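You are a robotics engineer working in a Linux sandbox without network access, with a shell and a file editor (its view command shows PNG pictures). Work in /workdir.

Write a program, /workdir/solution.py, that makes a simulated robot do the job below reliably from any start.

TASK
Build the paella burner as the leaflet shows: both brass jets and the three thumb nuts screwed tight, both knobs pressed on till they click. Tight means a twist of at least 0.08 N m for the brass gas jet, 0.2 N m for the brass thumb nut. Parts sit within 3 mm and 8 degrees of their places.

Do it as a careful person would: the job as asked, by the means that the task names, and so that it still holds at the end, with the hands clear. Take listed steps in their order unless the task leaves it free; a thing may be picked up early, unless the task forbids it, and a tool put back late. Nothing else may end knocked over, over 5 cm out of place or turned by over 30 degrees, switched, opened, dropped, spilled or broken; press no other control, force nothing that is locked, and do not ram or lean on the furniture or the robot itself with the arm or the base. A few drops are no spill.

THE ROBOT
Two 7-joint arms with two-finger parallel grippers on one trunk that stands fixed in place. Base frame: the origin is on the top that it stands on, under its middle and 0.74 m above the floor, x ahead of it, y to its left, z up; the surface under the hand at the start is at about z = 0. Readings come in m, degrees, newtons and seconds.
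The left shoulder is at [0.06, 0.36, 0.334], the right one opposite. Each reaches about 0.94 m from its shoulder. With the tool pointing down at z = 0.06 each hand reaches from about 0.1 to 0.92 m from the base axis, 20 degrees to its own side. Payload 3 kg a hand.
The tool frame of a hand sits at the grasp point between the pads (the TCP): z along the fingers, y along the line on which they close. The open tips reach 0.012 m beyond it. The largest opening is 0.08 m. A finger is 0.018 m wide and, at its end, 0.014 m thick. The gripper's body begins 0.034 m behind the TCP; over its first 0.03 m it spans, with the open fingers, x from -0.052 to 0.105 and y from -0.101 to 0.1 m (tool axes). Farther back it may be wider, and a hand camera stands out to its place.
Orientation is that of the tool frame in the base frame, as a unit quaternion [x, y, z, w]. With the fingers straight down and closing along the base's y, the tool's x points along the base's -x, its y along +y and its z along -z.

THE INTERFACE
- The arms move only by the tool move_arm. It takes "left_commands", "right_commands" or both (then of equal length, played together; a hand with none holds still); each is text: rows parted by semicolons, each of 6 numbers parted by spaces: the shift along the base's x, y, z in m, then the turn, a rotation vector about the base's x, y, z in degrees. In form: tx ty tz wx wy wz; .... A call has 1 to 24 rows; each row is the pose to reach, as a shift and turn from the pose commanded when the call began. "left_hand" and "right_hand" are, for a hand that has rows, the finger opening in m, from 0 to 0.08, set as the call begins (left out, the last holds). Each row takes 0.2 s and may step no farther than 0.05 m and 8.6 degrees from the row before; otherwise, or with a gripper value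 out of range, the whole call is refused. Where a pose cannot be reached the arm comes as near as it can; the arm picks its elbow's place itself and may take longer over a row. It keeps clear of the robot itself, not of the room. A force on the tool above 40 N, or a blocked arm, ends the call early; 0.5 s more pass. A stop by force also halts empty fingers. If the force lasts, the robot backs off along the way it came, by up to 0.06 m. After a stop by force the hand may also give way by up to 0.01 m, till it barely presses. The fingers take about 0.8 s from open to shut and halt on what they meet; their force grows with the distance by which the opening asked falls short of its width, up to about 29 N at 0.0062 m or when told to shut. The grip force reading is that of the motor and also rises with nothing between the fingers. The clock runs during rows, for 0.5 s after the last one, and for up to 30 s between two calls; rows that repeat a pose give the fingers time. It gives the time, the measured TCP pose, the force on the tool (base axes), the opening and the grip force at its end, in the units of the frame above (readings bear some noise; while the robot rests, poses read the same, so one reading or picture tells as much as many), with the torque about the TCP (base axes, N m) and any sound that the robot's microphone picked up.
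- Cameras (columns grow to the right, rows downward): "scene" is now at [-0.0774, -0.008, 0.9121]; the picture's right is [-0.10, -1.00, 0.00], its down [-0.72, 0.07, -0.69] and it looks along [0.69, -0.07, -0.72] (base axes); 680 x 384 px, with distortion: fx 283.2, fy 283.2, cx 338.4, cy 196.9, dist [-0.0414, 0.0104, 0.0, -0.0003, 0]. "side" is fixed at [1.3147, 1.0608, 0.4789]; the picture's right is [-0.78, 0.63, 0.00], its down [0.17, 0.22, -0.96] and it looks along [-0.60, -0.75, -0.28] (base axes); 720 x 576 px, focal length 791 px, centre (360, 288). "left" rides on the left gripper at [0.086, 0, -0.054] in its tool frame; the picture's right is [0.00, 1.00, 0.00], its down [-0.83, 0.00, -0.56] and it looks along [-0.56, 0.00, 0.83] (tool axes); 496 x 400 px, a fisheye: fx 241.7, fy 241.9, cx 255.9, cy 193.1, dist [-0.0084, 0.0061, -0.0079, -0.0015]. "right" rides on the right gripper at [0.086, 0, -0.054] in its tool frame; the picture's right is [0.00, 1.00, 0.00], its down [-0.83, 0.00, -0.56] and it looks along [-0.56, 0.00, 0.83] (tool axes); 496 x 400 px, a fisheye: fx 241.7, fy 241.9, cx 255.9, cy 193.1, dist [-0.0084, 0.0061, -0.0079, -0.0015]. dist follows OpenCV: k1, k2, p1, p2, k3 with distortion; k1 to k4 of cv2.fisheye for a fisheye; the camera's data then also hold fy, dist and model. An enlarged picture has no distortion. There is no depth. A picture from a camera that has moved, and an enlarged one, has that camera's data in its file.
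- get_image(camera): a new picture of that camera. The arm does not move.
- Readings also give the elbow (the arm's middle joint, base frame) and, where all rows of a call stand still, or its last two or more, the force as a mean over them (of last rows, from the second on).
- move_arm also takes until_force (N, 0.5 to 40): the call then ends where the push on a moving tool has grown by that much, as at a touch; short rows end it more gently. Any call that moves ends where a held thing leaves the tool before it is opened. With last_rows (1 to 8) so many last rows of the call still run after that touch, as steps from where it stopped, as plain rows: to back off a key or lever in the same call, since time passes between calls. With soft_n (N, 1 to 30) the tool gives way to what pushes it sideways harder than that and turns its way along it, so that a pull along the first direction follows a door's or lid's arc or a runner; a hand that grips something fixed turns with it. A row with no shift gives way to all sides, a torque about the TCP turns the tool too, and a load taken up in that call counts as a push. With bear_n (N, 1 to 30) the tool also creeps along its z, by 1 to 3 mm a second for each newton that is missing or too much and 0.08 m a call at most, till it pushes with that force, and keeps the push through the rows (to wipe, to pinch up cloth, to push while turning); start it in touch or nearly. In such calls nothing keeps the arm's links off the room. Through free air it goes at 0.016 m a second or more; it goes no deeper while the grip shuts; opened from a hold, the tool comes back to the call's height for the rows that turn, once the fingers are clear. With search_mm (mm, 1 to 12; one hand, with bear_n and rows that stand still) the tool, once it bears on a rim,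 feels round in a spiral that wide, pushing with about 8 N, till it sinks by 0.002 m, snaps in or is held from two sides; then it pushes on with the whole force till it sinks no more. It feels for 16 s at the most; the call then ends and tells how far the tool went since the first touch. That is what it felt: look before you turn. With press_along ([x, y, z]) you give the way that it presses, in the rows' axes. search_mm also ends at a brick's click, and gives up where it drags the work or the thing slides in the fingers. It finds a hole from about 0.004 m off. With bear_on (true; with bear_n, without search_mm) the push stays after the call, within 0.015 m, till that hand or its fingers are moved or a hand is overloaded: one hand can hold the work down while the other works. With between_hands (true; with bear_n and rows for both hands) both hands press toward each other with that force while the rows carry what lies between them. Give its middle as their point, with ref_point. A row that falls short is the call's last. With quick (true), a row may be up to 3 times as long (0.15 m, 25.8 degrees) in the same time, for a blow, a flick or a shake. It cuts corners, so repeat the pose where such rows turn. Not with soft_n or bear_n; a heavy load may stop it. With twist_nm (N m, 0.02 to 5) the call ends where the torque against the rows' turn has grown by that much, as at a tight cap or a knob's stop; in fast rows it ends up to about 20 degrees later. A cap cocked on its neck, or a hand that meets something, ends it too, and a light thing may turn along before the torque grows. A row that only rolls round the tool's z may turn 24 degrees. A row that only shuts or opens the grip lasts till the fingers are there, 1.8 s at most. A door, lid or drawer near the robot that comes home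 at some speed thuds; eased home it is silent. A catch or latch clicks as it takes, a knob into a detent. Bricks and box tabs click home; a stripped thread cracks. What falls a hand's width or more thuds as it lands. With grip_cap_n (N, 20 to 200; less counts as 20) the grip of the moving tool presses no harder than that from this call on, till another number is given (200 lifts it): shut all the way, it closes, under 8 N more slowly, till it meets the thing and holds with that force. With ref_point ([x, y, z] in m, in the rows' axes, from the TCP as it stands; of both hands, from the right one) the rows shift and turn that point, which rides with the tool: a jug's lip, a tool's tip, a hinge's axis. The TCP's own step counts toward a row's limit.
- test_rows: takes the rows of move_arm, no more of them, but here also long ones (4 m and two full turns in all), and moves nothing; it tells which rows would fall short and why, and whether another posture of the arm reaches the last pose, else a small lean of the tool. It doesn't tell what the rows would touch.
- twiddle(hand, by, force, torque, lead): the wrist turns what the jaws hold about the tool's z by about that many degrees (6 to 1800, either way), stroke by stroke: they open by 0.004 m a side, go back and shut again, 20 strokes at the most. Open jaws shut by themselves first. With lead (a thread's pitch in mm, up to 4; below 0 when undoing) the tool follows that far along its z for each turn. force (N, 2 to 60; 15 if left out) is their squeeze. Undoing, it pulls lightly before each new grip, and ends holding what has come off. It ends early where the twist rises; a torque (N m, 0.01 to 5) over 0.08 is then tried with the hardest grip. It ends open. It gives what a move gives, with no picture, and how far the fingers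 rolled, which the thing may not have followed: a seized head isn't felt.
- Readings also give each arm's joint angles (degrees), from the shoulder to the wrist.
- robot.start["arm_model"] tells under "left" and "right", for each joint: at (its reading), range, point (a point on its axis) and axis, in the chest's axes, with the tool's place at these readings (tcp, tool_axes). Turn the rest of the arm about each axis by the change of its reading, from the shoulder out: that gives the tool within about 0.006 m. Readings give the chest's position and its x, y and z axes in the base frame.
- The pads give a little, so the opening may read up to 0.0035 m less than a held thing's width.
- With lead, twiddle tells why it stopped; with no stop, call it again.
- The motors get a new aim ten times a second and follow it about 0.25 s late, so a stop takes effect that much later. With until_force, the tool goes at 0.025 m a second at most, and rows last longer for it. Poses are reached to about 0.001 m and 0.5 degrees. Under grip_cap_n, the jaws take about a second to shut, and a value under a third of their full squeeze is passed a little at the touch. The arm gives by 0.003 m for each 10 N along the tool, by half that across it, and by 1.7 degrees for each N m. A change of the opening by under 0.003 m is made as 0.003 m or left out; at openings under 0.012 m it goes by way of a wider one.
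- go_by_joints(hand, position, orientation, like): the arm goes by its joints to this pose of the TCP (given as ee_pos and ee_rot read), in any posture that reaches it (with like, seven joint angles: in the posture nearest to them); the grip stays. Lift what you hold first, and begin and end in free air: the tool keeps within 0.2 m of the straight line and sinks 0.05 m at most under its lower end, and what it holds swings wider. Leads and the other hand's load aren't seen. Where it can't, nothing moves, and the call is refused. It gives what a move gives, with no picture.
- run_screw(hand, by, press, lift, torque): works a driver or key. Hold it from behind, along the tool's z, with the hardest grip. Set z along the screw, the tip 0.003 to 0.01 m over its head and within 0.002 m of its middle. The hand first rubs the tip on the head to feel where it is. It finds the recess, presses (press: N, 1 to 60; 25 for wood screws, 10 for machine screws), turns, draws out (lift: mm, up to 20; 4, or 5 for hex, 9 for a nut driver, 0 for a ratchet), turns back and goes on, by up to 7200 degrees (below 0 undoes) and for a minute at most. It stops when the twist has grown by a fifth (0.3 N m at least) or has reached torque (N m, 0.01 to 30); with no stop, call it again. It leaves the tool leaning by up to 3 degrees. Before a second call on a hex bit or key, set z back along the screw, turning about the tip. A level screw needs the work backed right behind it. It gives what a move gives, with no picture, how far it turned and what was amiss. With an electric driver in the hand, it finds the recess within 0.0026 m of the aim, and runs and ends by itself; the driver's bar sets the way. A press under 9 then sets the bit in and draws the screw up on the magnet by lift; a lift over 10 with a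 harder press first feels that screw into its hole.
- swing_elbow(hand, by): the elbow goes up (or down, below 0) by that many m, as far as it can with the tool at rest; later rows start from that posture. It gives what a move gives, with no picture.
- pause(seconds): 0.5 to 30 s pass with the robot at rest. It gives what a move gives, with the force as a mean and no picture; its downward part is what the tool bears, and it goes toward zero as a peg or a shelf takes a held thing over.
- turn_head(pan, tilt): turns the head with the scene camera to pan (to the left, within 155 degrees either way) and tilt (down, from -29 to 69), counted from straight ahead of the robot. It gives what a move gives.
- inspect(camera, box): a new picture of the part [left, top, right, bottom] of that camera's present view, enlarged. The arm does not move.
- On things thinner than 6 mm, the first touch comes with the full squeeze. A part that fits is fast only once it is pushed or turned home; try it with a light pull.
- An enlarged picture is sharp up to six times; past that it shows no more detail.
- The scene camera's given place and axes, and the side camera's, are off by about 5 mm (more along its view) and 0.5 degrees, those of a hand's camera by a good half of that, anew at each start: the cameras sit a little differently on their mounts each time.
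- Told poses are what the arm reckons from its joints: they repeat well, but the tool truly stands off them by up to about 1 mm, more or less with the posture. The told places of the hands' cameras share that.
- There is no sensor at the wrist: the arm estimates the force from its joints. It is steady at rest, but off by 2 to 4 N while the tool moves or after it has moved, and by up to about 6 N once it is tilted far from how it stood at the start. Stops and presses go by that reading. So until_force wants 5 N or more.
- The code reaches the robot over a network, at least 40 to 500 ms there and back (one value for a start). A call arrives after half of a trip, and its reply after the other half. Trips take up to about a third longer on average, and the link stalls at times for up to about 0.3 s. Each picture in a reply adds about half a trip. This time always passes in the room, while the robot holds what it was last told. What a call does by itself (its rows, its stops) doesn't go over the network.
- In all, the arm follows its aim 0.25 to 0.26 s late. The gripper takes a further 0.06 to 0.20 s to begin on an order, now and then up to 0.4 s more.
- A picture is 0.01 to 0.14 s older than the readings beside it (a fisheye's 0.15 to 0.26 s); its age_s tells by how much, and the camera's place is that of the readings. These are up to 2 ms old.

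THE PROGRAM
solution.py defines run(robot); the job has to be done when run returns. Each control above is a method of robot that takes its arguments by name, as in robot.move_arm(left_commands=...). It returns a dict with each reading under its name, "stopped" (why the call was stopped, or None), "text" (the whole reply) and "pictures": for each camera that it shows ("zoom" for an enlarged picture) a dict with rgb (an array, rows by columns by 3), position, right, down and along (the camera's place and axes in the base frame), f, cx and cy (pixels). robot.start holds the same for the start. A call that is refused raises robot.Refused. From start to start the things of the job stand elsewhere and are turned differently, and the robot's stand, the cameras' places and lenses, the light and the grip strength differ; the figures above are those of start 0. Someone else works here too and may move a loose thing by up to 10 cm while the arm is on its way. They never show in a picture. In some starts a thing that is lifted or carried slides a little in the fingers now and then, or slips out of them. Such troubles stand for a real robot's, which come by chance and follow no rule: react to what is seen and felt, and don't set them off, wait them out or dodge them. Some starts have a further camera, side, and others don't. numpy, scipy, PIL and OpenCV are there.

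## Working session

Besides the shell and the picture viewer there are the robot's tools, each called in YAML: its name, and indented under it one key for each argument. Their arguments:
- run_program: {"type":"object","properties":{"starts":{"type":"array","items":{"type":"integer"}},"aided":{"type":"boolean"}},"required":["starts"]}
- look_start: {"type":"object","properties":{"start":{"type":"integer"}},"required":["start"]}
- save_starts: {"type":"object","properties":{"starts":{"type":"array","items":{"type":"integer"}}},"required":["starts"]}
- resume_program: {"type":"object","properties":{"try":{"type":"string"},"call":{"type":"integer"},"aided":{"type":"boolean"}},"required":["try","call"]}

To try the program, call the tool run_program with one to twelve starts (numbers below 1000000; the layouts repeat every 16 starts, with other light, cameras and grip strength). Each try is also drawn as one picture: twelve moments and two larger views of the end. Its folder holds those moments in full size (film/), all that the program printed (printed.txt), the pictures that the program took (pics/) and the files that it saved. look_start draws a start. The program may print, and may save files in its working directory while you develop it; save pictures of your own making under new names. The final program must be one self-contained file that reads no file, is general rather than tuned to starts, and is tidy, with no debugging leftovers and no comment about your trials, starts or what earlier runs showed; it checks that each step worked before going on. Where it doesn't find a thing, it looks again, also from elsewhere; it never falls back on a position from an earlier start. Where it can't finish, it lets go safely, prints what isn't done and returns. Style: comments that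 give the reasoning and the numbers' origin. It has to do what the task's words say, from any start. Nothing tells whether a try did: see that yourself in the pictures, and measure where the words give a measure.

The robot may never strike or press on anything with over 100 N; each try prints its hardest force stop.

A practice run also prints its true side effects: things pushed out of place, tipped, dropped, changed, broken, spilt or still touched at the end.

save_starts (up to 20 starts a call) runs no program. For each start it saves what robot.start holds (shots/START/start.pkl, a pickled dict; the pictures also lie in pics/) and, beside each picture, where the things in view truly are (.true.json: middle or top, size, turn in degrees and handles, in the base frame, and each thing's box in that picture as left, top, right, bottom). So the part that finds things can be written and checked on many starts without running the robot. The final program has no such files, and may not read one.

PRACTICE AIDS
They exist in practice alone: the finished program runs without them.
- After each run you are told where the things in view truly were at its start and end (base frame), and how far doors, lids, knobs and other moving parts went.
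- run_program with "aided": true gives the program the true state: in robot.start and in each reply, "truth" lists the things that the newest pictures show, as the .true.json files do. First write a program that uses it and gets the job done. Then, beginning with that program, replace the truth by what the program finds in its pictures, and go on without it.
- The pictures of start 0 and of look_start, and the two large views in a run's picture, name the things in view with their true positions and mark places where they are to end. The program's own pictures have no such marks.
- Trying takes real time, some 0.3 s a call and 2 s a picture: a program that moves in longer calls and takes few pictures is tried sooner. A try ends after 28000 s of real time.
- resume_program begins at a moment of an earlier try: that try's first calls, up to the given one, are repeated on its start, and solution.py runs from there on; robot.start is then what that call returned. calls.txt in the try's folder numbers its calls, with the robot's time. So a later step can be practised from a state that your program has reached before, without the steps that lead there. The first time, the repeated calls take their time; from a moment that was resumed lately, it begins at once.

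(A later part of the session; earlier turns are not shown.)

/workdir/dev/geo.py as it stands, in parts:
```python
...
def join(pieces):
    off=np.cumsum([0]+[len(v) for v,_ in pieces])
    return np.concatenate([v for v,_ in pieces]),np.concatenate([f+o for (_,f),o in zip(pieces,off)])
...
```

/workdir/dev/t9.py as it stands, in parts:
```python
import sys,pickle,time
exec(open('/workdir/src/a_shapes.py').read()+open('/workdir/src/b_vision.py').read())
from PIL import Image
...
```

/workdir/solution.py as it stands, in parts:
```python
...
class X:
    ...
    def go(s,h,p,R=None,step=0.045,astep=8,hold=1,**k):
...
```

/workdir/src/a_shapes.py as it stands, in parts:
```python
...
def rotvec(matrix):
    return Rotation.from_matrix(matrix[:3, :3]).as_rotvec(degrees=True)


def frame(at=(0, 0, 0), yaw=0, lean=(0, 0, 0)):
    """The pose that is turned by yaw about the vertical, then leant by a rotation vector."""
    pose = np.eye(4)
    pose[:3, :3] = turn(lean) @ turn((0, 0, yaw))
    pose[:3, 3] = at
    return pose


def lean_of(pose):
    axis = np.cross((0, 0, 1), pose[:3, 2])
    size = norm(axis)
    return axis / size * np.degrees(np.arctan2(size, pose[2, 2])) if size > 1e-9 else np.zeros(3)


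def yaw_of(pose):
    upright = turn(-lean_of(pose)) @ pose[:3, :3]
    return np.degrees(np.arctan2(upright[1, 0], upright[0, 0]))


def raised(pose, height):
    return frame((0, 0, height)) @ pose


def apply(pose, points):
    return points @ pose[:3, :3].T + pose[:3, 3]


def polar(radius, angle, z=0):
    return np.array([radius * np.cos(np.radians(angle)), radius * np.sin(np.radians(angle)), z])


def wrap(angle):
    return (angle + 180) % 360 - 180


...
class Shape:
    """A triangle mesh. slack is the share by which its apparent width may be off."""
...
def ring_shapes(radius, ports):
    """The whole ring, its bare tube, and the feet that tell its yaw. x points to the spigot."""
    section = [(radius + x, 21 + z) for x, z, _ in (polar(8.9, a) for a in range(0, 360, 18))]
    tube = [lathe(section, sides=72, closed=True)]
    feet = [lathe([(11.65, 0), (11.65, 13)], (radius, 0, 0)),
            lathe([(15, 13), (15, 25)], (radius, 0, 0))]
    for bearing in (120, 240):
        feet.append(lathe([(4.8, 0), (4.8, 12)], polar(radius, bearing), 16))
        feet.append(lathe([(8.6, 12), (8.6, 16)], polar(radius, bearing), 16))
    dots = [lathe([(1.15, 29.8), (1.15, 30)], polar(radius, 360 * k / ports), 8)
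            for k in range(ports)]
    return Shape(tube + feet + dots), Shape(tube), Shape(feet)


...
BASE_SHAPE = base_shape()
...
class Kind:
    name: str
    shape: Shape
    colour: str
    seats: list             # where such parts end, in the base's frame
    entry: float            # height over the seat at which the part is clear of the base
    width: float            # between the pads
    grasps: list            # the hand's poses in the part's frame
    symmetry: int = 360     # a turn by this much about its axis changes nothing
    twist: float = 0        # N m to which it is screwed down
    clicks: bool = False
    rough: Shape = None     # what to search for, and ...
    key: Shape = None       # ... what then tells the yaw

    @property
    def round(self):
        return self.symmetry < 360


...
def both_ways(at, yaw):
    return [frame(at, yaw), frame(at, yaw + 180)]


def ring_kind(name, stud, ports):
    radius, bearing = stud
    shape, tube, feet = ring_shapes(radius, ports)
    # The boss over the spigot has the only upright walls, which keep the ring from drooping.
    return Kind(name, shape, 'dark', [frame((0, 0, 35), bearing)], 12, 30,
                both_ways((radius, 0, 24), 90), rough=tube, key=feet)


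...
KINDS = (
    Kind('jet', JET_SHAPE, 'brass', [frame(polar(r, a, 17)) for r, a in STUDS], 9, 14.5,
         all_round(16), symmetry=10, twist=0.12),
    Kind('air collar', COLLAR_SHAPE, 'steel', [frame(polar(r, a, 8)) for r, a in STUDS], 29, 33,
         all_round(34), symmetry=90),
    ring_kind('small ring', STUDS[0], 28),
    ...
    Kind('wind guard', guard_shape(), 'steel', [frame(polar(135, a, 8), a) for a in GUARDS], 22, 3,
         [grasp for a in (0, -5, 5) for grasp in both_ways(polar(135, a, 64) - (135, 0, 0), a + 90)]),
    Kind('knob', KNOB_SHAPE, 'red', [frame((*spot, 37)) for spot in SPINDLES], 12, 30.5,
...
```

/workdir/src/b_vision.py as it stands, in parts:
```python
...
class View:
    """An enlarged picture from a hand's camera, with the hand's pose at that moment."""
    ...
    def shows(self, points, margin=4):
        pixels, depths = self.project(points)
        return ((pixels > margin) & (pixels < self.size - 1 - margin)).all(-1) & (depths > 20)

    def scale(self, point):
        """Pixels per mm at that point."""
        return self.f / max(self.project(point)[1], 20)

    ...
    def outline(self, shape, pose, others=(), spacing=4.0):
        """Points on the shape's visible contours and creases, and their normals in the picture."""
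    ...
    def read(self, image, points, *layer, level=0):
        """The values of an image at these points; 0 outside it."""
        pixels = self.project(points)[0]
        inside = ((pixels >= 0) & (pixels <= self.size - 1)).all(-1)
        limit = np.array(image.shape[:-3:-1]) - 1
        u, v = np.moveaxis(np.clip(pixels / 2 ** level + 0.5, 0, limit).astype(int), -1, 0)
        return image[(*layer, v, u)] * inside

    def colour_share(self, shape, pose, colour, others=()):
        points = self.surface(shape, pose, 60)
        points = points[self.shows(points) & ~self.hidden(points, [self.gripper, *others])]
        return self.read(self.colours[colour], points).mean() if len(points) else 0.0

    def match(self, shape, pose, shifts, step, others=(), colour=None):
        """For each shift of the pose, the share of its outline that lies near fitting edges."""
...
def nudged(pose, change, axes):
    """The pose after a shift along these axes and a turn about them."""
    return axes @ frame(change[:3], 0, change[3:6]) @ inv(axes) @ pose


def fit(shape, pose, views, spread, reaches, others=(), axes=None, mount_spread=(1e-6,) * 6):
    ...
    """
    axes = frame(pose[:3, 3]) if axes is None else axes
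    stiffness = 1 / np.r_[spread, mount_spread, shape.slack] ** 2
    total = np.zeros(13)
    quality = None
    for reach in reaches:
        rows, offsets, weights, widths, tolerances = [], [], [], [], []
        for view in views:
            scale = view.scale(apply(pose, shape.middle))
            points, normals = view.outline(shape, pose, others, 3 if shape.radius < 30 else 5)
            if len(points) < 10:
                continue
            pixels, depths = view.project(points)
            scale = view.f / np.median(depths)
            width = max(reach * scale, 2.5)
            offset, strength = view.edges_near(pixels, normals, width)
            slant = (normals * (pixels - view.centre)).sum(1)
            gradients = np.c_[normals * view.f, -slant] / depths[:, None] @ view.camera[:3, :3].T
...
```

```bash
cd /workdir/src; python3 - <<'E'
s=open('a_shapes.py').read()
s=s.replace('''    """The whole ring, its bare tube, and the feet that tell its yaw. x points to the spigot."""''','''    """The ring, the same without its ports, and its feet alone. x points to the spigot."""''')
s=s.replace("return Shape(tube + feet + dots), Shape(tube), Shape(feet)","return Shape(tube + feet + dots), Shape(tube + feet), Shape(feet)")
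s=s.replace('''    rough: Shape = None     # what to search for, and ...
    key: Shape = None       # ... what then tells the yaw
''','''    feet: tuple = ((0, 0, 0),)      # the points that have to meet something on the base
    rough: Shape = None     # the shape without fine detail, for a first fit
    key: Shape = None       # the little that tells the yaw of a nearly round part
''')
s=s.replace('''    shape, tube, feet = ring_shapes(radius, ports)''','''    shape, rough, key = ring_shapes(radius, ports)''')
s=s.replace('''both_ways((radius, 0, 24), 90), rough=tube, key=feet)''','''both_ways((radius, 0, 24), 90), feet=[polar(radius, a) for a in (0, 120, 240)],
                rough=rough, key=key)''')
s=s.replace('''both_ways(polar(135, a, 64) - (135, 0, 0), a + 90)]),''','''both_ways(polar(135, a, 64) - (135, 0, 0), a + 90)],
         feet=[polar(135, a) - (135, 0, 0) for a in (-33, 33)]),''')
open('a_shapes.py','w').write(s)
s=open('b_vision.py').read()
s=s.replace("            scale = view.scale(apply(pose, shape.middle))\n            points, normals = view.outline(shape, pose, others, 3","            points, normals = view.outline(shape, pose, others, 3")
open('b_vision.py','w').write(s)
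E
cat > c_arm.py <<'E'


# --------------------------------------------------------------------------------------- an arm

class Snag(Exception):
    """A step went wrong; it is begun anew from what can be seen."""


# The hand's outline as boxes (x from, x to, |y| from, |y| to, lowest z), which are open upward
# as the hand comes from above. A finger's |y| counts from its pad.
FINGER_BOXES = np.array([(-9, 9, 0, 14, -12), (-11, 11, 0, 27, 9)], float)
PALM_BOXES = np.array([(-26, 26, 0, 103, 35), (-33, 33, 0, 103, 52), (0, 54, 0, 18, 45),
                       (-107, 0, 0, 18, 49)], float)


def clearance(hand, shut, wide, cloud):
    """The least gap between the cloud and a hand whose opening goes from shut to wide."""
    x, y, z = apply(inv(hand), cloud).T
    boxes = np.r_[FINGER_BOXES + (0, 0, shut / 2, wide / 2, 0), PALM_BOXES].T[..., None]
    gaps = (np.maximum(boxes[0] - x, x - boxes[1]), np.maximum(boxes[2] - abs(y), abs(y) - boxes[3]),
            boxes[4] - z)
    return np.sqrt((np.maximum(gaps, 0) ** 2).sum(0).min(initial=1e4))


class Arm:
    def __init__(self, robot, side):
        self.robot, self.side = robot, side
        self.sign = 1 if side == 'left' else -1
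        self.shoulder = np.array([60, 360 * self.sign])
        # Beside its own shoulder and above the leaflet, the hand is out of the other's way.
        self.home = frame((340, 520 * self.sign, 320), 30 * self.sign)
        self.note(robot.start)
        self.aim = self.pose            # where the present command makes the hand settle
        self.lens = robot.start['pictures'][side]
        self.told_mount = inv(self.pose) @ self.camera_in(self.lens)
        self.mount = self.told_mount.copy()

    @staticmethod
    def camera_in(picture):
        camera = frame(1000 * np.array(picture['position']))
        axes = np.c_[picture['right'], picture['down'], picture['along']]
        camera[:3, :3] = Rotation.from_matrix(axes).as_matrix()
        return camera

    def note(self, reply):
        self.pose = frame(1000 * np.array(reply[self.side + '_ee_pos']))
        self.pose[:3, :3] = Rotation.from_quat(reply[self.side + '_ee_rot']).as_matrix() * (-1, 1, -1)
        self.opening = 1000 * reply[self.side + '_grip_width']
        self.text = reply['text']

    def call(self, name, **arguments):
        try:
            reply = getattr(self.robot, name)(**arguments)
        except self.robot.Refused as refusal:
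            raise Snag(f'{name} was refused: {refusal}') from None
        if self.side + '_ee_pos' in reply:
            self.note(reply)
        return reply

    def wrist(self, hand):
        """The wrist's distance and bearing from the shoulder, and the last joint's angle."""
        out = apply(hand, np.array((0, 0, 210)))[:2] - self.shoulder
        bearing = np.degrees(np.arctan2(out[1], out[0]))
        return norm(out), bearing, wrap(self.sign * (yaw_of(hand) - bearing) + 45) - 45

    def ease(self, hand):
        """How far the pose lies within the arm's limits, in mm or degrees; below 0 it is outside."""
        distance, _, roll = self.wrist(hand)
        # With the fingers down the arm reaches 800 mm; its last joint runs from -209 to 119.
        return min((785 - distance) / 3, distance - 250, roll + 205, 115 - roll)

    def swing(self, start, goal):
        """The turn from one pose to the other, the way round that the last joint allows."""
        (_, b0, r0), (_, b1, r1) = self.wrist(start), self.wrist(goal)
        return b1 - b0 + self.sign * (r1 - r0)

    def play(self, poses, opening=None, **options):
        """Runs through the poses. Returns why the robot stopped early, or None."""
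        if opening is not None:
            options[self.side + '_hand'] = opening / 1000
        for first in range(0, len(poses), 22):
            chunk, start = poses[first:first + 22], self.aim
            rows = [np.r_[(pose - start)[:3, 3] / 1000, rotvec(pose @ inv(start))] for pose in chunk]
            options[self.side + '_commands'] = '; '.join(
                ' '.join(f'{value:.5f}' for value in row) for row in rows)
            stopped = self.call('move_arm', **options)['stopped']
            self.aim = self.pose if stopped else chunk[-1]
            if stopped:
                return stopped
        return None

    def line(self, goal, step):
        """The poses of a straight move. A row may turn by 8.6 degrees, or roll by 24."""
        start, swing = self.aim, self.swing(self.aim, goal)
        shift, lean = (goal - start)[:3, 3], lean_of(goal) - lean_of(start)
        rolls = norm(shift) < 2 and norm(lean) < 0.5
        count = max(norm(shift) / step, (abs(swing) + norm(lean)) / (20 if rolls else 8), 1)
        return [frame(start[:3, 3] + s * shift, yaw_of(start) + s * swing, lean_of(start) + s * lean)
                for s in np.linspace(0, 1, int(np.ceil(count)) + 1)[1:]]

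    def move(self, goal, step=45, settle=False, opening=None, guard=None):
        """A move through free air; guard is the force (N) at which it gives up."""
        # The arm follows 0.25 s late and a picture is as old again: three more rows cover both.
        poses = self.line(goal, step) + [goal] * (3 if settle else 0)
        stopped = self.play(poses, opening, **({'until_force': guard} if guard else {}))
        if stopped:
            raise Snag(f'the {self.side} hand was stopped: {stopped}')
        miss = (self.pose - goal)[:3, 3]
        if norm(miss) > 8:
            raise Snag(f'the {self.side} hand fell short by {norm(miss):.0f} mm')
        if settle:
            # Friction scatters the resting place by 0.3 mm, so only a part of the miss is bias.
            self.aim = nudged(goal, 0.3 * np.r_[miss, rotvec(self.pose @ inv(goal))], frame(goal[:3, 3]))

    def feel(self, goal, force, step=1.5):
        """Moves slowly toward the goal, till the force has grown by that much. True at a touch."""
        start = self.aim
        if not self.play(self.line(goal, step), until_force=force):
            return False
        # After such a stop the command stays on its line, as far along it as the hand got.
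        way = (goal - start)[:3, 3] / norm((goal - start)[:3, 3])
        self.aim = frame(way * (way @ (self.pose - start)[:3, 3])) @ start
        return True

    def grip(self, opening):
        self.play([self.aim], opening)

    def look(self, point, radius):
        """An enlarged picture of what lies within radius of the point."""
        local = apply(inv(self.pose @ self.mount), point)
        across = np.linalg.svd(local[None])[2][1:]
        rays = local + np.array([polar(radius, a)[:2] for a in range(0, 360, 30)]) @ across
        off_axis = np.arctan2(norm(rays[:, :2], axis=1), rays[:, 2])
        pixels = (rays[:, :2] * (self.lens['f'] * off_axis / norm(rays[:, :2], axis=1))[:, None]
                  + (self.lens['cx'], self.lens['cy']))
        size = np.array(self.lens['rgb'].shape[1::-1]) - 1
        low = np.clip(pixels.min(0), 0, size - 40)
        high = np.clip(pixels.max(0), low + 40, size)
        picture = self.call('inspect', camera=self.side,
                            box=[int(v) for v in (*low, *high)])['pictures']['zoom']
        # The picture's axes are given more finely than the hand's own reading.
        hand = self.camera_in(picture) @ inv(self.told_mount)
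        hand[:3, 3] = self.pose[:3, 3]
        return View(picture, hand, self.mount, self.opening)
E
cat > d_job.py <<'E'


# -------------------------------------------------------------------------------------- the job

TALLEST = 101       # the top of a mounted pan rest
TRAY = 4            # the height of a tray's floor
PLAY = 4            # between each open pad and a part
GOOD = 0.42         # the share of an outline that lies on edges, from which a fit is believed
# The table's free part, between the leaflet and the front edge, as seen from above in six views.
STATIONS = [(x, y) for y in (0, -300, 300) for x in (520,)] + [
    (x, y) for y in (-200, 200, -450, 450, 0) for x in (440, 630)]
# The leaflet stands on an easel whose foot ends before x = 335 and which leans back by 30 degrees.
EASEL = np.array([(335 - 0.58 * z, y, z) for z in range(0, 270, 10) for y in range(-450, 400, 10)])


@dataclass(eq=False)
class Part:
    kind: Kind
    pose: np.ndarray            # on the table; in the hand's or the base's frame if held or built
    view: View = None           # the last view from above that showed it

    @property
    def middle(self):
        return apply(self.pose, self.kind.shape.middle)


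@dataclass
class Plan:
    merit: float
    arm: Arm
    part: Part
    grasp: np.ndarray
    target: np.ndarray          # in the base's frame
    seat: int = None            # None where the part is only set down on the way


def misfit(kind, pose, goal):
    """How far the feet and the top are from where they belong."""
    points = np.array([*kind.feet, (0, 0, 2 * kind.shape.middle[2])])
    return norm(apply(pose, points) - apply(goal, points), axis=1).max()


class Job:
    def __init__(self, robot):
        self.arms = [Arm(robot, 'right'), Arm(robot, 'left')]
        self.base = None
        self.loose, self.built = [], {}         # built is keyed by (kind, seat)
        self.held = None                        # the plan under way, once its part is in the hand
        self.hints = []                         # where parts went missing
        self.spots = []                         # where parts have stood: flat places to set one down

    # ------------------------------------------------------------------------- what is where

    def bodies(self, but=None):
        """(shape, pose) of everything that stands on the table."""
        if self.base is None:
            return []
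        poses = [(part, self.base @ part.pose) for part in self.built.values()]
        poses += [(part, part.pose) for part in self.loose]
        return [(BASE_SHAPE, self.base)] + [(part.kind.rough or part.kind.shape, pose)
                                            for part, pose in poses if part is not but]

    def cloud(self, near, radius, but=None):
        points = np.concatenate([EASEL] + [apply(pose, shape.cloud)
                                           for shape, pose in self.bodies(but)])
        return points[norm(points[:, :2] - near[:2], axis=1) < radius]

    def open_seats(self, kind):
        return [seat for seat in range(len(kind.seats)) if (kind, seat) not in self.built]

    def missing(self, kind):
        known = self.loose + ([self.held.part] if self.held else [])
        return len(self.open_seats(kind)) - sum(part.kind is kind for part in known)

    # ------------------------------------------------------------------------- getting about

    def rise(self, arm):
        """Lifts the hand straight up till it and its load are above everything; gives that height."""
        hang = 12
        if self.held and self.held.arm is arm:
            load = self.held.part
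            hang = max(hang, -apply(load.pose, load.kind.shape.corners)[:, 2].min())
        height = TALLEST + 17 + hang
        if arm.aim[2, 3] < height - 2:
            arm.move(raised(arm.aim, height - arm.aim[2, 3]), step=25)
        return height

    def park(self, arm):
        if norm((arm.aim - arm.home)[:3, 3]) > 10:
            self.rise(arm)
            arm.move(arm.home)

    def travel(self, arm, goal, opening=None):
        """Up, across and down to the goal, with the other hand out of the way."""
        self.park(self.arms[arm is self.arms[0]])
        drop = self.rise(arm) - goal[2, 3]
        if drop > 2:
            arm.move(raised(goal, drop), opening=opening)
            arm.move(goal, step=5, settle=True, guard=12)
        else:
            arm.move(goal, settle=True, opening=opening)

    def overlook(self, arm, spot, height, radius, aside=0):
        """A view from above; aside turns the hand from its most comfortable yaw."""
        out = np.array(spot[:2]) - arm.shoulder
        at = arm.shoulder + out * min(1, 740 / norm(out))
        yaw = np.degrees(np.arctan2(out[1], out[0])) + arm.sign * (aside - 45)
        self.travel(arm, frame((*at, height), yaw), opening=80)
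        return arm.look(np.array((*spot[:2], 15)), radius)

    def nearer_arm(self, spot):
        return min(self.arms, key=lambda arm: norm(arm.shoulder - spot[:2]))

    # ------------------------------------------------------------------------ finding things

    def candidates(self, view, shape, colour, stances, spot, radius, step):
        """The poses around the spot that match the view best, each with a place of its own."""
        shifts = np.mgrid[-radius:radius:step, -radius:radius:step, :1].reshape(3, -1).T
        found = []
        for stance in stances:
            pose = frame((*spot[:2], 0)) @ stance
            scores = view.match(shape, pose, shifts, step, colour=colour)
            for _ in range(6):
                best = scores.argmax()
                found.append((scores[best], frame(shifts[best]) @ pose))
                scores[norm(shifts - shifts[best], axis=1) < 12] = 0
        chosen = []
        for score, pose in sorted(found, key=lambda item: -item[0]):
            if score > 0.35 and len(chosen) < 10 and not any(
                    norm((pose - other)[:3, 3]) < 8 and norm(rotvec(pose @ inv(other))) < 20
                    for other in chosen):
                chosen.append(pose)
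        return chosen

    def find_base(self, arm):
        for spot in ([] if self.base is None else [self.base[:2, 3]]) + STATIONS:
            if arm.ease(frame((*spot, 0), arm.wrist(frame((*spot, 0)))[1])) < 0:
                continue
            view = self.overlook(arm, spot, 320, 260, aside=45)
            stances = [frame(yaw=yaw) for yaw in range(0, 360, 5)]
            for pose in self.candidates(view, BASE_SHAPE, 'blue', stances, spot, 150, 5)[:1]:
                pose, quality = fit(BASE_SHAPE, pose, [view], (5, 5, 3, 0.5, 0.5, 3), (8, 5, 3, 2))
                if (quality or 0) > GOOD:
                    self.base = frame((*pose[:2, 3], 0), yaw_of(pose))
                    return
        raise Snag('the base was not found')

    def calibrate(self, arm):
        """Finds how the camera really sits on the hand, from views of the base all round."""
        views = [self.overlook(arm, self.base[:2, 3], height, radius, aside)
                 for height, radius, aside in ((250, 190, 105), (140, 130, 35), (250, 190, -35),
                                               (140, 130, -105))]
        base, quality = fit(BASE_SHAPE, self.base, views, (5, 5, 0.01, 0.01, 0.01, 2),
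                            (8, 5, 3, 2, 1.2, 0.8, 0.8), mount_spread=(3, 3, 3, 0.5, 0.5, 0.5))
        if (quality or 0) < GOOD:
            arm.mount[:] = arm.told_mount
            raise Snag(f'the {arm.side} camera could not be calibrated')
        self.base = base

    def measure_loose(self, kind, pose, views, reach, but=None):
        """Fits a part that stands by itself; None if too little shows, False if it is not there."""
        others = self.bodies(but)
        spread = np.array((3, 3, 2, 0.5, 0.5, 1e-6 if kind.round else 3))
        pose, quality = fit(kind.rough or kind.shape, pose, views, spread, (reach, reach * 0.6), others)
        if quality is not None:
            pose, quality = fit(kind.shape, pose, views, spread, (1.5, 1, 0.7), others)
        if quality is None:
            return None
        colour = views[-1].colour_share(kind.shape, pose, kind.colour, others)
        return Part(kind, pose, views[-1]) if quality > GOOD and colour > 0.5 else False

    def detect(self, kind, view, spot, radius):
        """Adds the parts of this kind that the view shows and that are not yet known."""
        shape = kind.rough or kind.shape
        step = 5 if kind.shape.radius > 60 else 10
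        yaws = [0] if kind.round or kind.key else range(0, 360, step)
        stances = [frame((0, 0, TRAY), yaw_of(self.base) + yaw) for yaw in yaws]
        for pose in self.candidates(view, shape, kind.colour, stances, spot, radius, 2.5):
            known = cKDTree(self.cloud(pose[:3, 3], 250))
            if not self.missing(kind):
                return
            if (known.query(apply(pose, shape.cloud))[0] < 2.5).mean() > 0.2:
                continue
            if kind.key:
                pose = fit(shape, pose, [view], (3, 3, 2, 0.5, 0.5, 1e-6), (4, 2), self.bodies())[0]
                pose = max((pose @ frame(yaw=yaw) for yaw in range(0, 360, 3)), key=lambda p: view.match(
                    kind.key, p, np.zeros((1, 3)), 1.5, [(shape, p)])[0])
            part = self.measure_loose(kind, pose, [view], 3)
            if part:
                self.loose.append(part)
                self.spots.append(part.middle[:2])

    def survey(self, arm, spot, height, radius, aside=45, search=True):
        """Looks down on the spot: checks the known parts there, and seeks the missing ones."""
        view = self.overlook(arm, spot, height, radius, aside)
        for part in list(self.loose):
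            if view.shows(part.middle, margin=20):
                seen = self.measure_loose(part.kind, part.pose, [view], 3, but=part)
                if seen:
                    part.pose, part.view = seen.pose, view
                elif seen is False:
                    self.loose.remove(part)
                    self.hints.append(part.middle[:2])
        # Large parts first: they hide and mimic the small ones.
        for kind in sorted(KINDS, key=lambda kind: -kind.shape.radius):
            if self.missing(kind):
                self.detect(kind, view, spot, radius * 1.2)

    def find_parts(self):
        """Looks where parts went missing, then all over the table, and again from the other side."""
        for aside in (45, -90):
            for spot, height, radius in ([(hint, 220, 150) for hint in self.hints[::-1]]
                                         + [(spot, 220, 150) for spot in STATIONS[3:]]):
                if not any(self.missing(kind) for kind in KINDS):
                    self.hints = []
                    return
                self.survey(self.nearer_arm(spot), spot, height, radius, aside)

    def prepare(self):
        self.find_base(self.arms[0])
        for arm in self.arms:
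            self.calibrate(arm)
            # The trays lie to either side of the base.
            self.survey(arm, self.base[:2, 3] + (25, 310 * arm.sign), 290, 190)

    # ------------------------------------------------------------------------------ planning

    def rate(self, arm, hands, kind, watch, but=None):
        """For each pose of the hand, its least margin to obstacles and to the arm's limits."""
        cloud = self.cloud(hands[0][:3, 3], 170 + kind.shape.radius, but)
        cloud = cloud[cloud[:, 2] > min(hand[2, 3] for hand in hands) - 25]
        merits = []
        for hand in hands:
            merit = min(clearance(hand, kind.width, kind.width + 2 * PLAY, cloud) - 1.5,
                        arm.ease(hand), 7)
            # It counts for half where something tall stands between the camera and the point.
            eye = (raised(hand, 35) @ arm.mount)[:3, 3]
            way = (watch - eye) / norm(watch - eye)
            ahead = cloud[(cloud - watch) @ way < -20]
            blind = norm(np.cross(ahead - eye, way), axis=1).min(initial=99) < 8
            merits.append(merit / 2 if blind and merit > 0 else merit)
        return np.array(merits)

    def pair(self, arm, part, goal, seat):
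        """The best way for the arm to take the part to the goal, a pose on the table."""
        kind = part.kind
        picks = [part.pose @ grasp for grasp in kind.grasps]
        places = [goal @ grasp for grasp in kind.grasps]
        taking = self.rate(arm, picks, kind, part.middle, part)
        if taking.max() <= 0:
            return None
        placing = self.rate(arm, places, kind, apply(goal, kind.shape.middle), part)
        if kind.twist and seat is not None:
            # The hand needs room to turn it by 60 degrees from there.
            placing = np.min([np.roll(placing, k) for k in range(7)], axis=0)
        i, j = np.indices((len(picks), len(places)))
        same = 10 * (i - j) % kind.symmetry == 0 if kind.round else i == j
        rolls = [np.array([abs(arm.wrist(hand)[2]) for hand in hands]) for hands in (picks, places)]
        merits = np.where(same, np.minimum(taking[i], placing[j]), -1)
        merits = merits * (1 - (rolls[0][i] + rolls[1][j]) / 2000 - (0 if kind.round else i // 2 / 20))
        i, j = np.unravel_index(merits.argmax(), merits.shape)
        target = inv(self.base) @ places[j] @ inv(kind.grasps[i])
        return Plan(merits[i, j], arm, part, kind.grasps[i], target, seat) if merits[i, j] > 0 else None

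    def direct_plan(self, parts):
        """The best way to bring one of these parts to the first seat that any of them can reach."""
        kind = parts[0].kind
        for seat in self.open_seats(kind):
            plans = [self.pair(arm, part, self.base @ kind.seats[seat], seat)
                     for part in parts for arm in self.arms]
            if any(plans):
                return max(filter(None, plans), key=lambda plan: plan.merit + (
                    plan.arm is self.nearer_arm(plan.part.middle)))
        return None

    def plan(self, kind):
        parts = [part for part in self.loose if part.kind is kind]
        if not parts:
            raise Snag(f'no {kind.name} was found')
        plan = self.direct_plan(parts) or self.relay_plan(parts)
        if not plan:
            raise Snag(f'no hand can get a {kind.name} to its place')
        return plan

    def relay_plan(self, parts):
        """Where no hand can do it in one go, the part is first set down at a better spot."""
        kind = parts[0].kind
        for part in parts:
            start = part.pose
            for spot in sorted(self.spots, key=lambda spot: norm(spot - self.base[:2, 3])):
                for swing in (0,) if kind.round else (0, 45, -45, 90, -90):
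                    goal = frame(yaw=yaw_of(start) + swing)
                    goal[:3, 3] = (*(spot - apply(goal, kind.shape.middle)[:2]), TRAY)
                    others = cKDTree(self.cloud(spot, 250, part)[:, :2])
                    if others.query(apply(goal, kind.shape.cloud)[:, :2])[0].min() < 8:
                        continue
                    part.pose = goal
                    onward = self.direct_plan([part])
                    part.pose = start
                    plans = [self.pair(arm, part, goal, None) for arm in self.arms] if onward else []
                    if any(plans):
                        return max(filter(None, plans), key=lambda plan: plan.merit)
        return None

    # ------------------------------------------------------------------------------ handling

    def pick(self, plan):
        arm, part, kind = plan.arm, plan.part, plan.part.kind
        self.travel(arm, raised(part.pose @ plan.grasp, 35), opening=kind.width + 2 * PLAY)
        # Together with the view from above, this one gives the height too.
        views = [part.view] if part.view and part.view.mount is arm.mount else []
        views.append(arm.look(part.middle, kind.shape.radius + 10))
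        seen = self.measure_loose(kind, part.pose, views[-1:], 3, but=part)
        seen = seen and self.measure_loose(kind, seen.pose, views, 2, but=part)
        if not seen:
            raise Snag(f'the {kind.name} is no longer where it was seen')
        part.pose = seen.pose
        hand = part.pose @ plan.grasp
        arm.move(raised(hand, 25), step=5, guard=12)
        arm.move(hand, step=4, settle=True, guard=10)
        arm.grip(0)
        if not self.grips(arm, kind):
            raise Snag(f'the fingers closed to {arm.opening:.1f} mm on the {kind.name}')
        self.loose.remove(part)
        part.pose = inv(arm.pose) @ part.pose
        part.pose[1, 3] -= (part.pose @ plan.grasp)[1, 3]       # the pads have centred it
        self.held = plan
        arm.move(raised(arm.aim, 15), step=5)

    @staticmethod
    def grips(arm, kind):
        """The pads give by up to 3.5 mm."""
        return max(kind.width - 4, 0.5) < arm.opening < kind.width + 2.5

    def look_at_seat(self, arm, kind, goal, lift):
        """A wide and a close view of a part that hangs lift above its goal."""
        middle = apply(raised(goal, lift / 2), kind.shape.middle)
        feet = apply(raised(goal, lift / 2 + 8), np.array(kind.feet))
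        local = apply(inv(arm.pose @ arm.mount), feet)
        foot = feet[np.argmax(local[:, 2] / norm(local, axis=1))]
        return [arm.look(middle, max(80, kind.shape.radius + 15)), arm.look(foot, 24 + lift / 3)]

    def measure_base(self, views, load):
        others = self.bodies()[1:] + [load]
        base, quality = fit(BASE_SHAPE, frame((*self.base[:2, 3], 0), yaw_of(self.base)), views,
                            (3, 3, 1, 0.1, 0.1, 1), (5, 3, 1.8, 1, 0.7), others)
        if (quality or 0) < GOOD:
            raise Snag('the base is not where it was')
        self.base = base

    def measure_held(self, views):
        part, hand = self.held.part, views[0].hand
        kind = part.kind
        # It lies flat against the pads, but may have slid down or swung about the line between them.
        spread = (0.7, 0.5, 2, 2, 4, 1e-6 if kind.round else 2)
        pose, quality = fit(kind.rough or kind.shape, hand @ part.pose, views, spread,
                            np.array((4, 2.5, 1.5)) * (1.5 if kind.key else 0.7), axes=hand)
        pose, quality = fit(kind.shape, pose, views, spread, (1.2, 0.8, 0.6), axes=hand)
        if (quality or 0) < GOOD:
            raise Snag(f'the {kind.name} is not seen in the hand')
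        part.pose = inv(hand) @ pose

    def line_up(self):
        """Brings the held part right over its seat. Gives the hand's pose with the part seated."""
        plan = self.held
        arm, part, kind = plan.arm, plan.part, plan.part.kind
        lift = kind.entry + 10
        self.travel(arm, raised(self.base @ plan.target @ inv(part.pose), lift))
        for _ in range(4):
            if not self.grips(arm, kind):
                raise Snag(f'the {kind.name} has left the fingers')
            views = self.look_at_seat(arm, kind, self.base @ plan.target, lift)
            self.measure_held(views)
            self.measure_base(views, (kind.shape, views[0].hand @ part.pose))
            goal = self.base @ plan.target
            seated = goal @ inv(part.pose) @ inv(views[0].hand) @ arm.pose
            if misfit(kind, views[0].hand @ part.pose, raised(goal, lift)) < 4:
                return seated
            arm.move(raised(seated, lift), step=5, settle=True, guard=12)
        raise Snag(f'the {kind.name} does not stay still over its seat')

    def insert(self):
        """Lowers the held part onto its seat, and lets go. Gives the gap that is left under it."""
        arm, kind = self.held.arm, self.held.part.kind
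        seated = self.line_up()
        arm.move(raised(seated, kind.entry + 3), step=3, settle=True, guard=8)
        arm.feel(raised(seated, -1.5), 6)
        gap = (arm.pose - seated)[2, 3]
        print('gap', gap)
        # A thread takes it for the last 3 mm, and a knob's catch about as early.
        if gap > (5 if kind.twist or kind.clicks else 2):
            raise Snag(f'the {kind.name} met something {gap:.1f} mm above its seat')
        arm.grip(kind.width + 2 * PLAY)
        return gap

    def screw(self, arm, kind, seat, gap):
        """Turns a part down its thread, in strokes as long as the room around it allows."""
        wide = kind.width + 2 * PLAY
        middle = apply(self.base @ seat, kind.grasps[0][:3, 3])
        cloud = self.cloud(middle, 150)

        def free(yaw):
            hand = frame(middle, yaw)
            return arm.ease(hand) > 0 and clearance(hand, kind.width, wide, cloud) > 4

        first = last = yaw_of(arm.aim)
        while first - last < 120 and free(last - 5):
            last -= 5
        while first - last < 120 and free(first + 5):
            first += 5
        print('sector', first, last)
        pitch = (first - last) / 360                # the threads' pitch is 1 mm
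        for left in np.arange(gap, -0.3, -pitch):
            top = frame(middle + (0, 0, max(left, 0)), first)
            arm.move(top)
            arm.grip(0)
            arm.move(raised(frame(top[:3, 3], last), -pitch - 0.3))
            arm.grip(wide)
        for _ in range(8):
            arm.move(frame(middle, first))
            # It may overrun its stroke by 10 degrees as it tries the twist.
            reply = arm.call('twiddle', hand=arm.side, by=min(first - last - 15, 75), lead=1,
                             torque=kind.twist)
            arm.aim = arm.pose
            if 'rose to the torque' in (reply['stopped'] or ''):
                return
        raise Snag(f'the {kind.name} does not get tight')

    def press(self, arm, kind, seat, gap):
        """Presses a knob home with the shut fingertips."""
        top = apply(self.base @ seat, np.array((0, 0, 2 * kind.shape.middle[2])))
        hand = frame(top + (0, 0, 12), yaw_of(arm.aim))
        arm.move(raised(hand, gap + 6), step=10)
        arm.grip(0)
        arm.feel(raised(hand, -14), 32, step=1)

    def check(self, arm, kind, goal):
        """Draws the hand back and measures the part that it left there."""
        arm.move(raised(arm.aim, 35), step=10, settle=True, opening=kind.width + 2 * PLAY)
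        views = self.look_at_seat(arm, kind, self.base @ goal, 0)
        self.measure_base(views, (kind.shape, self.base @ goal))
        pose, quality = fit(kind.shape, self.base @ goal, views,
                            (1, 1, 3, 2, 2, 1e-6 if kind.round else 2), (3, 2, 1.2, 0.8, 0.6), self.bodies())
        error = misfit(kind, pose, self.base @ goal)
        print('check', kind.name, error, quality)
        return (quality or 0) > GOOD and error < 2

    def set_down(self):
        plan = self.held
        arm, part, kind = plan.arm, plan.part, plan.part.kind
        down = self.base @ plan.target @ inv(part.pose)
        self.travel(arm, raised(down, 12))
        arm.feel(raised(down, -8), 6)
        arm.grip(kind.width + 2 * PLAY)
        part.pose, part.view = arm.pose @ part.pose, None
        self.loose.append(part)
        self.held = None

    def fetch(self, kind):
        self.find_parts()
        plan = self.plan(kind)
        self.survey(plan.arm, plan.part.middle, 190, 125)
        self.find_parts()
        self.pick(self.plan(kind))

    def install(self, kind):
        """Puts in one more part of this kind."""
        while not self.held or self.held.seat is None:
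            self.set_down() if self.held else self.fetch(kind)
        plan = self.held
        gap = self.insert()
        self.held = None
        if kind.twist:
            self.screw(plan.arm, kind, plan.target, gap)
        if kind.clicks:
            self.press(plan.arm, kind, plan.target, gap)
        if not self.check(plan.arm, kind, plan.target):
            raise Snag(f'the {kind.name} does not sit in its place')
        self.built[kind, plan.seat] = Part(kind, plan.target)

    def build(self):
        for kind in KINDS:
            while self.open_seats(kind):
                self.install(kind)


def run(robot):
    job = Job(robot)
    job.prepare()
    job.build()
    for arm in job.arms:
        job.park(arm)
E
cat > z_debug.py <<'E'


# ===== development hooks =====
import pickle, time, sys, traceback, os
from PIL import Image
np.set_printoptions(precision=2, suppress=True, linewidth=200)
DBG = dict(calls=0, views=0, fits=0, t=0, verbose=True)
NAMES = {id(BASE_SHAPE): 'base'}
for _k in KINDS:
    NAMES[id(_k.shape)] = _k.name
    if _k.rough: NAMES[id(_k.rough)] = _k.name + '~'
def show(T): return '(%.2f %.2f %.2f) yaw %.2f lean (%.2f %.2f)' % (*T[:3, 3], yaw_of(T), *lean_of(T)[:2])
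def say(*a): print('[%d %.0fs]' % (DBG['calls'], DBG['t']), *a, flush=True)
_call = Arm.call
def call(self, name, **k):
    DBG['calls'] += 1
    r = _call(self, name, **k)
    if 't' in r: DBG['t'] = r['t']
    extra = [l for l in r['text'].split('\n') if l and not l.startswith(('left', 'right', 'chest', 'head', 't:'))] if name != 'inspect' else []
    if name != 'inspect' and (r['stopped'] or extra or DBG.get('all')):
        s = self.side
        say(name, s, {a: b for a, b in k.items() if 'commands' not in a}, show(self.pose), 'w %.1f' % self.opening, 'F', r[s + '_wrist_force'], 'T', r[s + '_wrist_torque'], extra)
    if name != 'inspect': self.q = r[self.side + '_joint angles']; self.last = r
    if name == 'inspect': self.picture = r['pictures']['zoom']
    return r
Arm.call = call
_look = Arm.look
def look(self, point, radius):
    v = _look(self, point, radius); DBG['views'] += 1; v.n = DBG['calls']
    pickle.dump(dict(picture={k: self.picture[k] for k in ('rgb', 'f', 'cx', 'cy')}, hand=v.hand, mount=v.mount.copy(), opening=self.opening, side=self.side, point=point, radius=radius), open('v%04d.pkl' % v.n, 'wb'))
    return v
Arm.look = look
_fit = fit
FITS = []
def fit(shape, pose, views, spread, reaches, others=(), axes=None, **k):
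    p, q = _fit(shape, pose, views, spread, reaches, others, axes, **k)
    name = NAMES.get(id(shape), '?'); who = sys._getframe(1).f_code.co_name + '/' + sys._getframe(2).f_code.co_name
    FITS.append(dict(name=name, start=pose, pose=p, q=q, views=[v.n for v in views], spread=spread, reaches=reaches, axes=axes, who=who, mount=views[0].mount.copy(), others=[(NAMES.get(id(s)), T) for s, T in others]))
    if reaches[-1] <= 0.8 or shape is BASE_SHAPE:
        if 'survey' not in who or (q or 0) < 0.55:
            say('  fit#%d' % (len(FITS) - 1), who, name, [v.n for v in views], show(p if axes is None else inv(axes) @ p), 'q', q and round(q, 2))
    return p, q
def snapshot(job):
    P = lambda p: (p.kind.name, p.pose)
    h = job.held
    return dict(calls=DBG['calls'], base=job.base, loose=[P(p) for p in job.loose], built={(k.name, s): p.pose for (k, s), p in job.built.items()}, spots=job.spots, hints=job.hints,
                held=h and dict(arm=h.arm.side, part=P(h.part), grasp=h.grasp, target=h.target, seat=h.seat),
                arms=[(a.aim, a.mount, a.told_mount, {k: v for k, v in a.lens.items()}) for a in job.arms])
def restore(job, s):
    K = {k.name: k for k in KINDS}
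    DBG['calls'] = s['calls']; job.base = s['base']; job.spots = s['spots']; job.hints = s['hints']
    job.loose = [Part(K[n], T) for n, T in s['loose']]; job.built = {(K[n], i): Part(K[n], T) for (n, i), T in s['built'].items()}
    for a, (aim, m, tm, lens) in zip(job.arms, s['arms']): a.aim, a.mount, a.told_mount, a.lens = aim, m, tm, lens
    h = s['held']
    if h: job.held = Plan(1, job.arms[h['arm'] == 'left'], Part(K[h['part'][0]], h['part'][1]), h['grasp'], h['target'], h['seat'])
def checkpoint(job, tag):
    say('== checkpoint', tag); pickle.dump(snapshot(job), open('c%04d.pkl' % DBG['calls'], 'wb')); pickle.dump(FITS, open('fits.pkl', 'wb'))
def _wrap(name, before=None, after=None):
    f = getattr(Job, name)
    def g(self, *a, **k):
        if before: before(self, *a)
        r = f(self, *a, **k)
        if after: after(self, r, *a)
        return r
    setattr(Job, name, g)
class Halt(BaseException): pass
def _before_install(job, kind):
    checkpoint(job, kind.name)
    if STOP and STOP(job, kind): raise Halt()
_wrap('install', _before_install)
_wrap('insert', lambda job: checkpoint(job, 'insert'))
_wrap('pick', lambda job, p: say('pick', p.part.kind.name, p.arm.side, 'seat', p.seat, 'merit %.1f' % p.merit, show(p.part.pose @ p.grasp), '->', show(job.base @ p.target @ p.grasp)),
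      lambda job, r, p: say('picked w %.1f' % p.arm.opening, show(p.part.pose), 'q', p.arm.q, 'grip', p.arm.last[p.arm.side + '_gripper_force']))
_wrap('calibrate', None, lambda job, r, arm: say('mount', arm.side, (inv(arm.told_mount) @ arm.mount)[:3, 3], rotvec(inv(arm.told_mount) @ arm.mount), show(arm.mount)))
_run = run
def run(robot):
    t0 = time.time()
    if RESUME:
        s = pickle.load(open(RESUME, 'rb'))
        class R:
            def __getattr__(self, n): return getattr(robot, n)
        r = R(); r.start = dict(robot.start); r.start['pictures'] = {'right': s['arms'][0][3], 'left': s['arms'][1][3]}
        init = Job.__init__
        def init2(job, _): init(job, r); restore(job, s)
        Job.__init__ = init2; Job.prepare = lambda job: None
    try: _run(robot)
    except Halt: say('halted')
    except Exception: traceback.print_exc(file=sys.stdout)
    pickle.dump(FITS, open('fits.pkl', 'wb')); say('real time %.0f cpu %.0f views %d' % (time.time() - t0, time.process_time(), DBG['views']))
RESUME = None
STOP = None
E
cat > mk.sh <<'E'
#!/bin/bash
# mk.sh 'extra python'  -> development build;  mk.sh final -> the program alone
cd /workdir/src
if [ "$1" = final ]; then cat a_shapes.py b_vision.py c_arm.py d_job.py > ../solution.py
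else { cat a_shapes.py b_vision.py c_arm.py d_job.py z_debug.py; echo "$1"; } > ../solution.py; fi
python3 -m py_compile ../solution.py && wc -l ../solution.py
E
chmod +x mk.sh; ./mk.sh 'STOP=lambda job,kind: True'
```

```text
1233 ../solution.py
```

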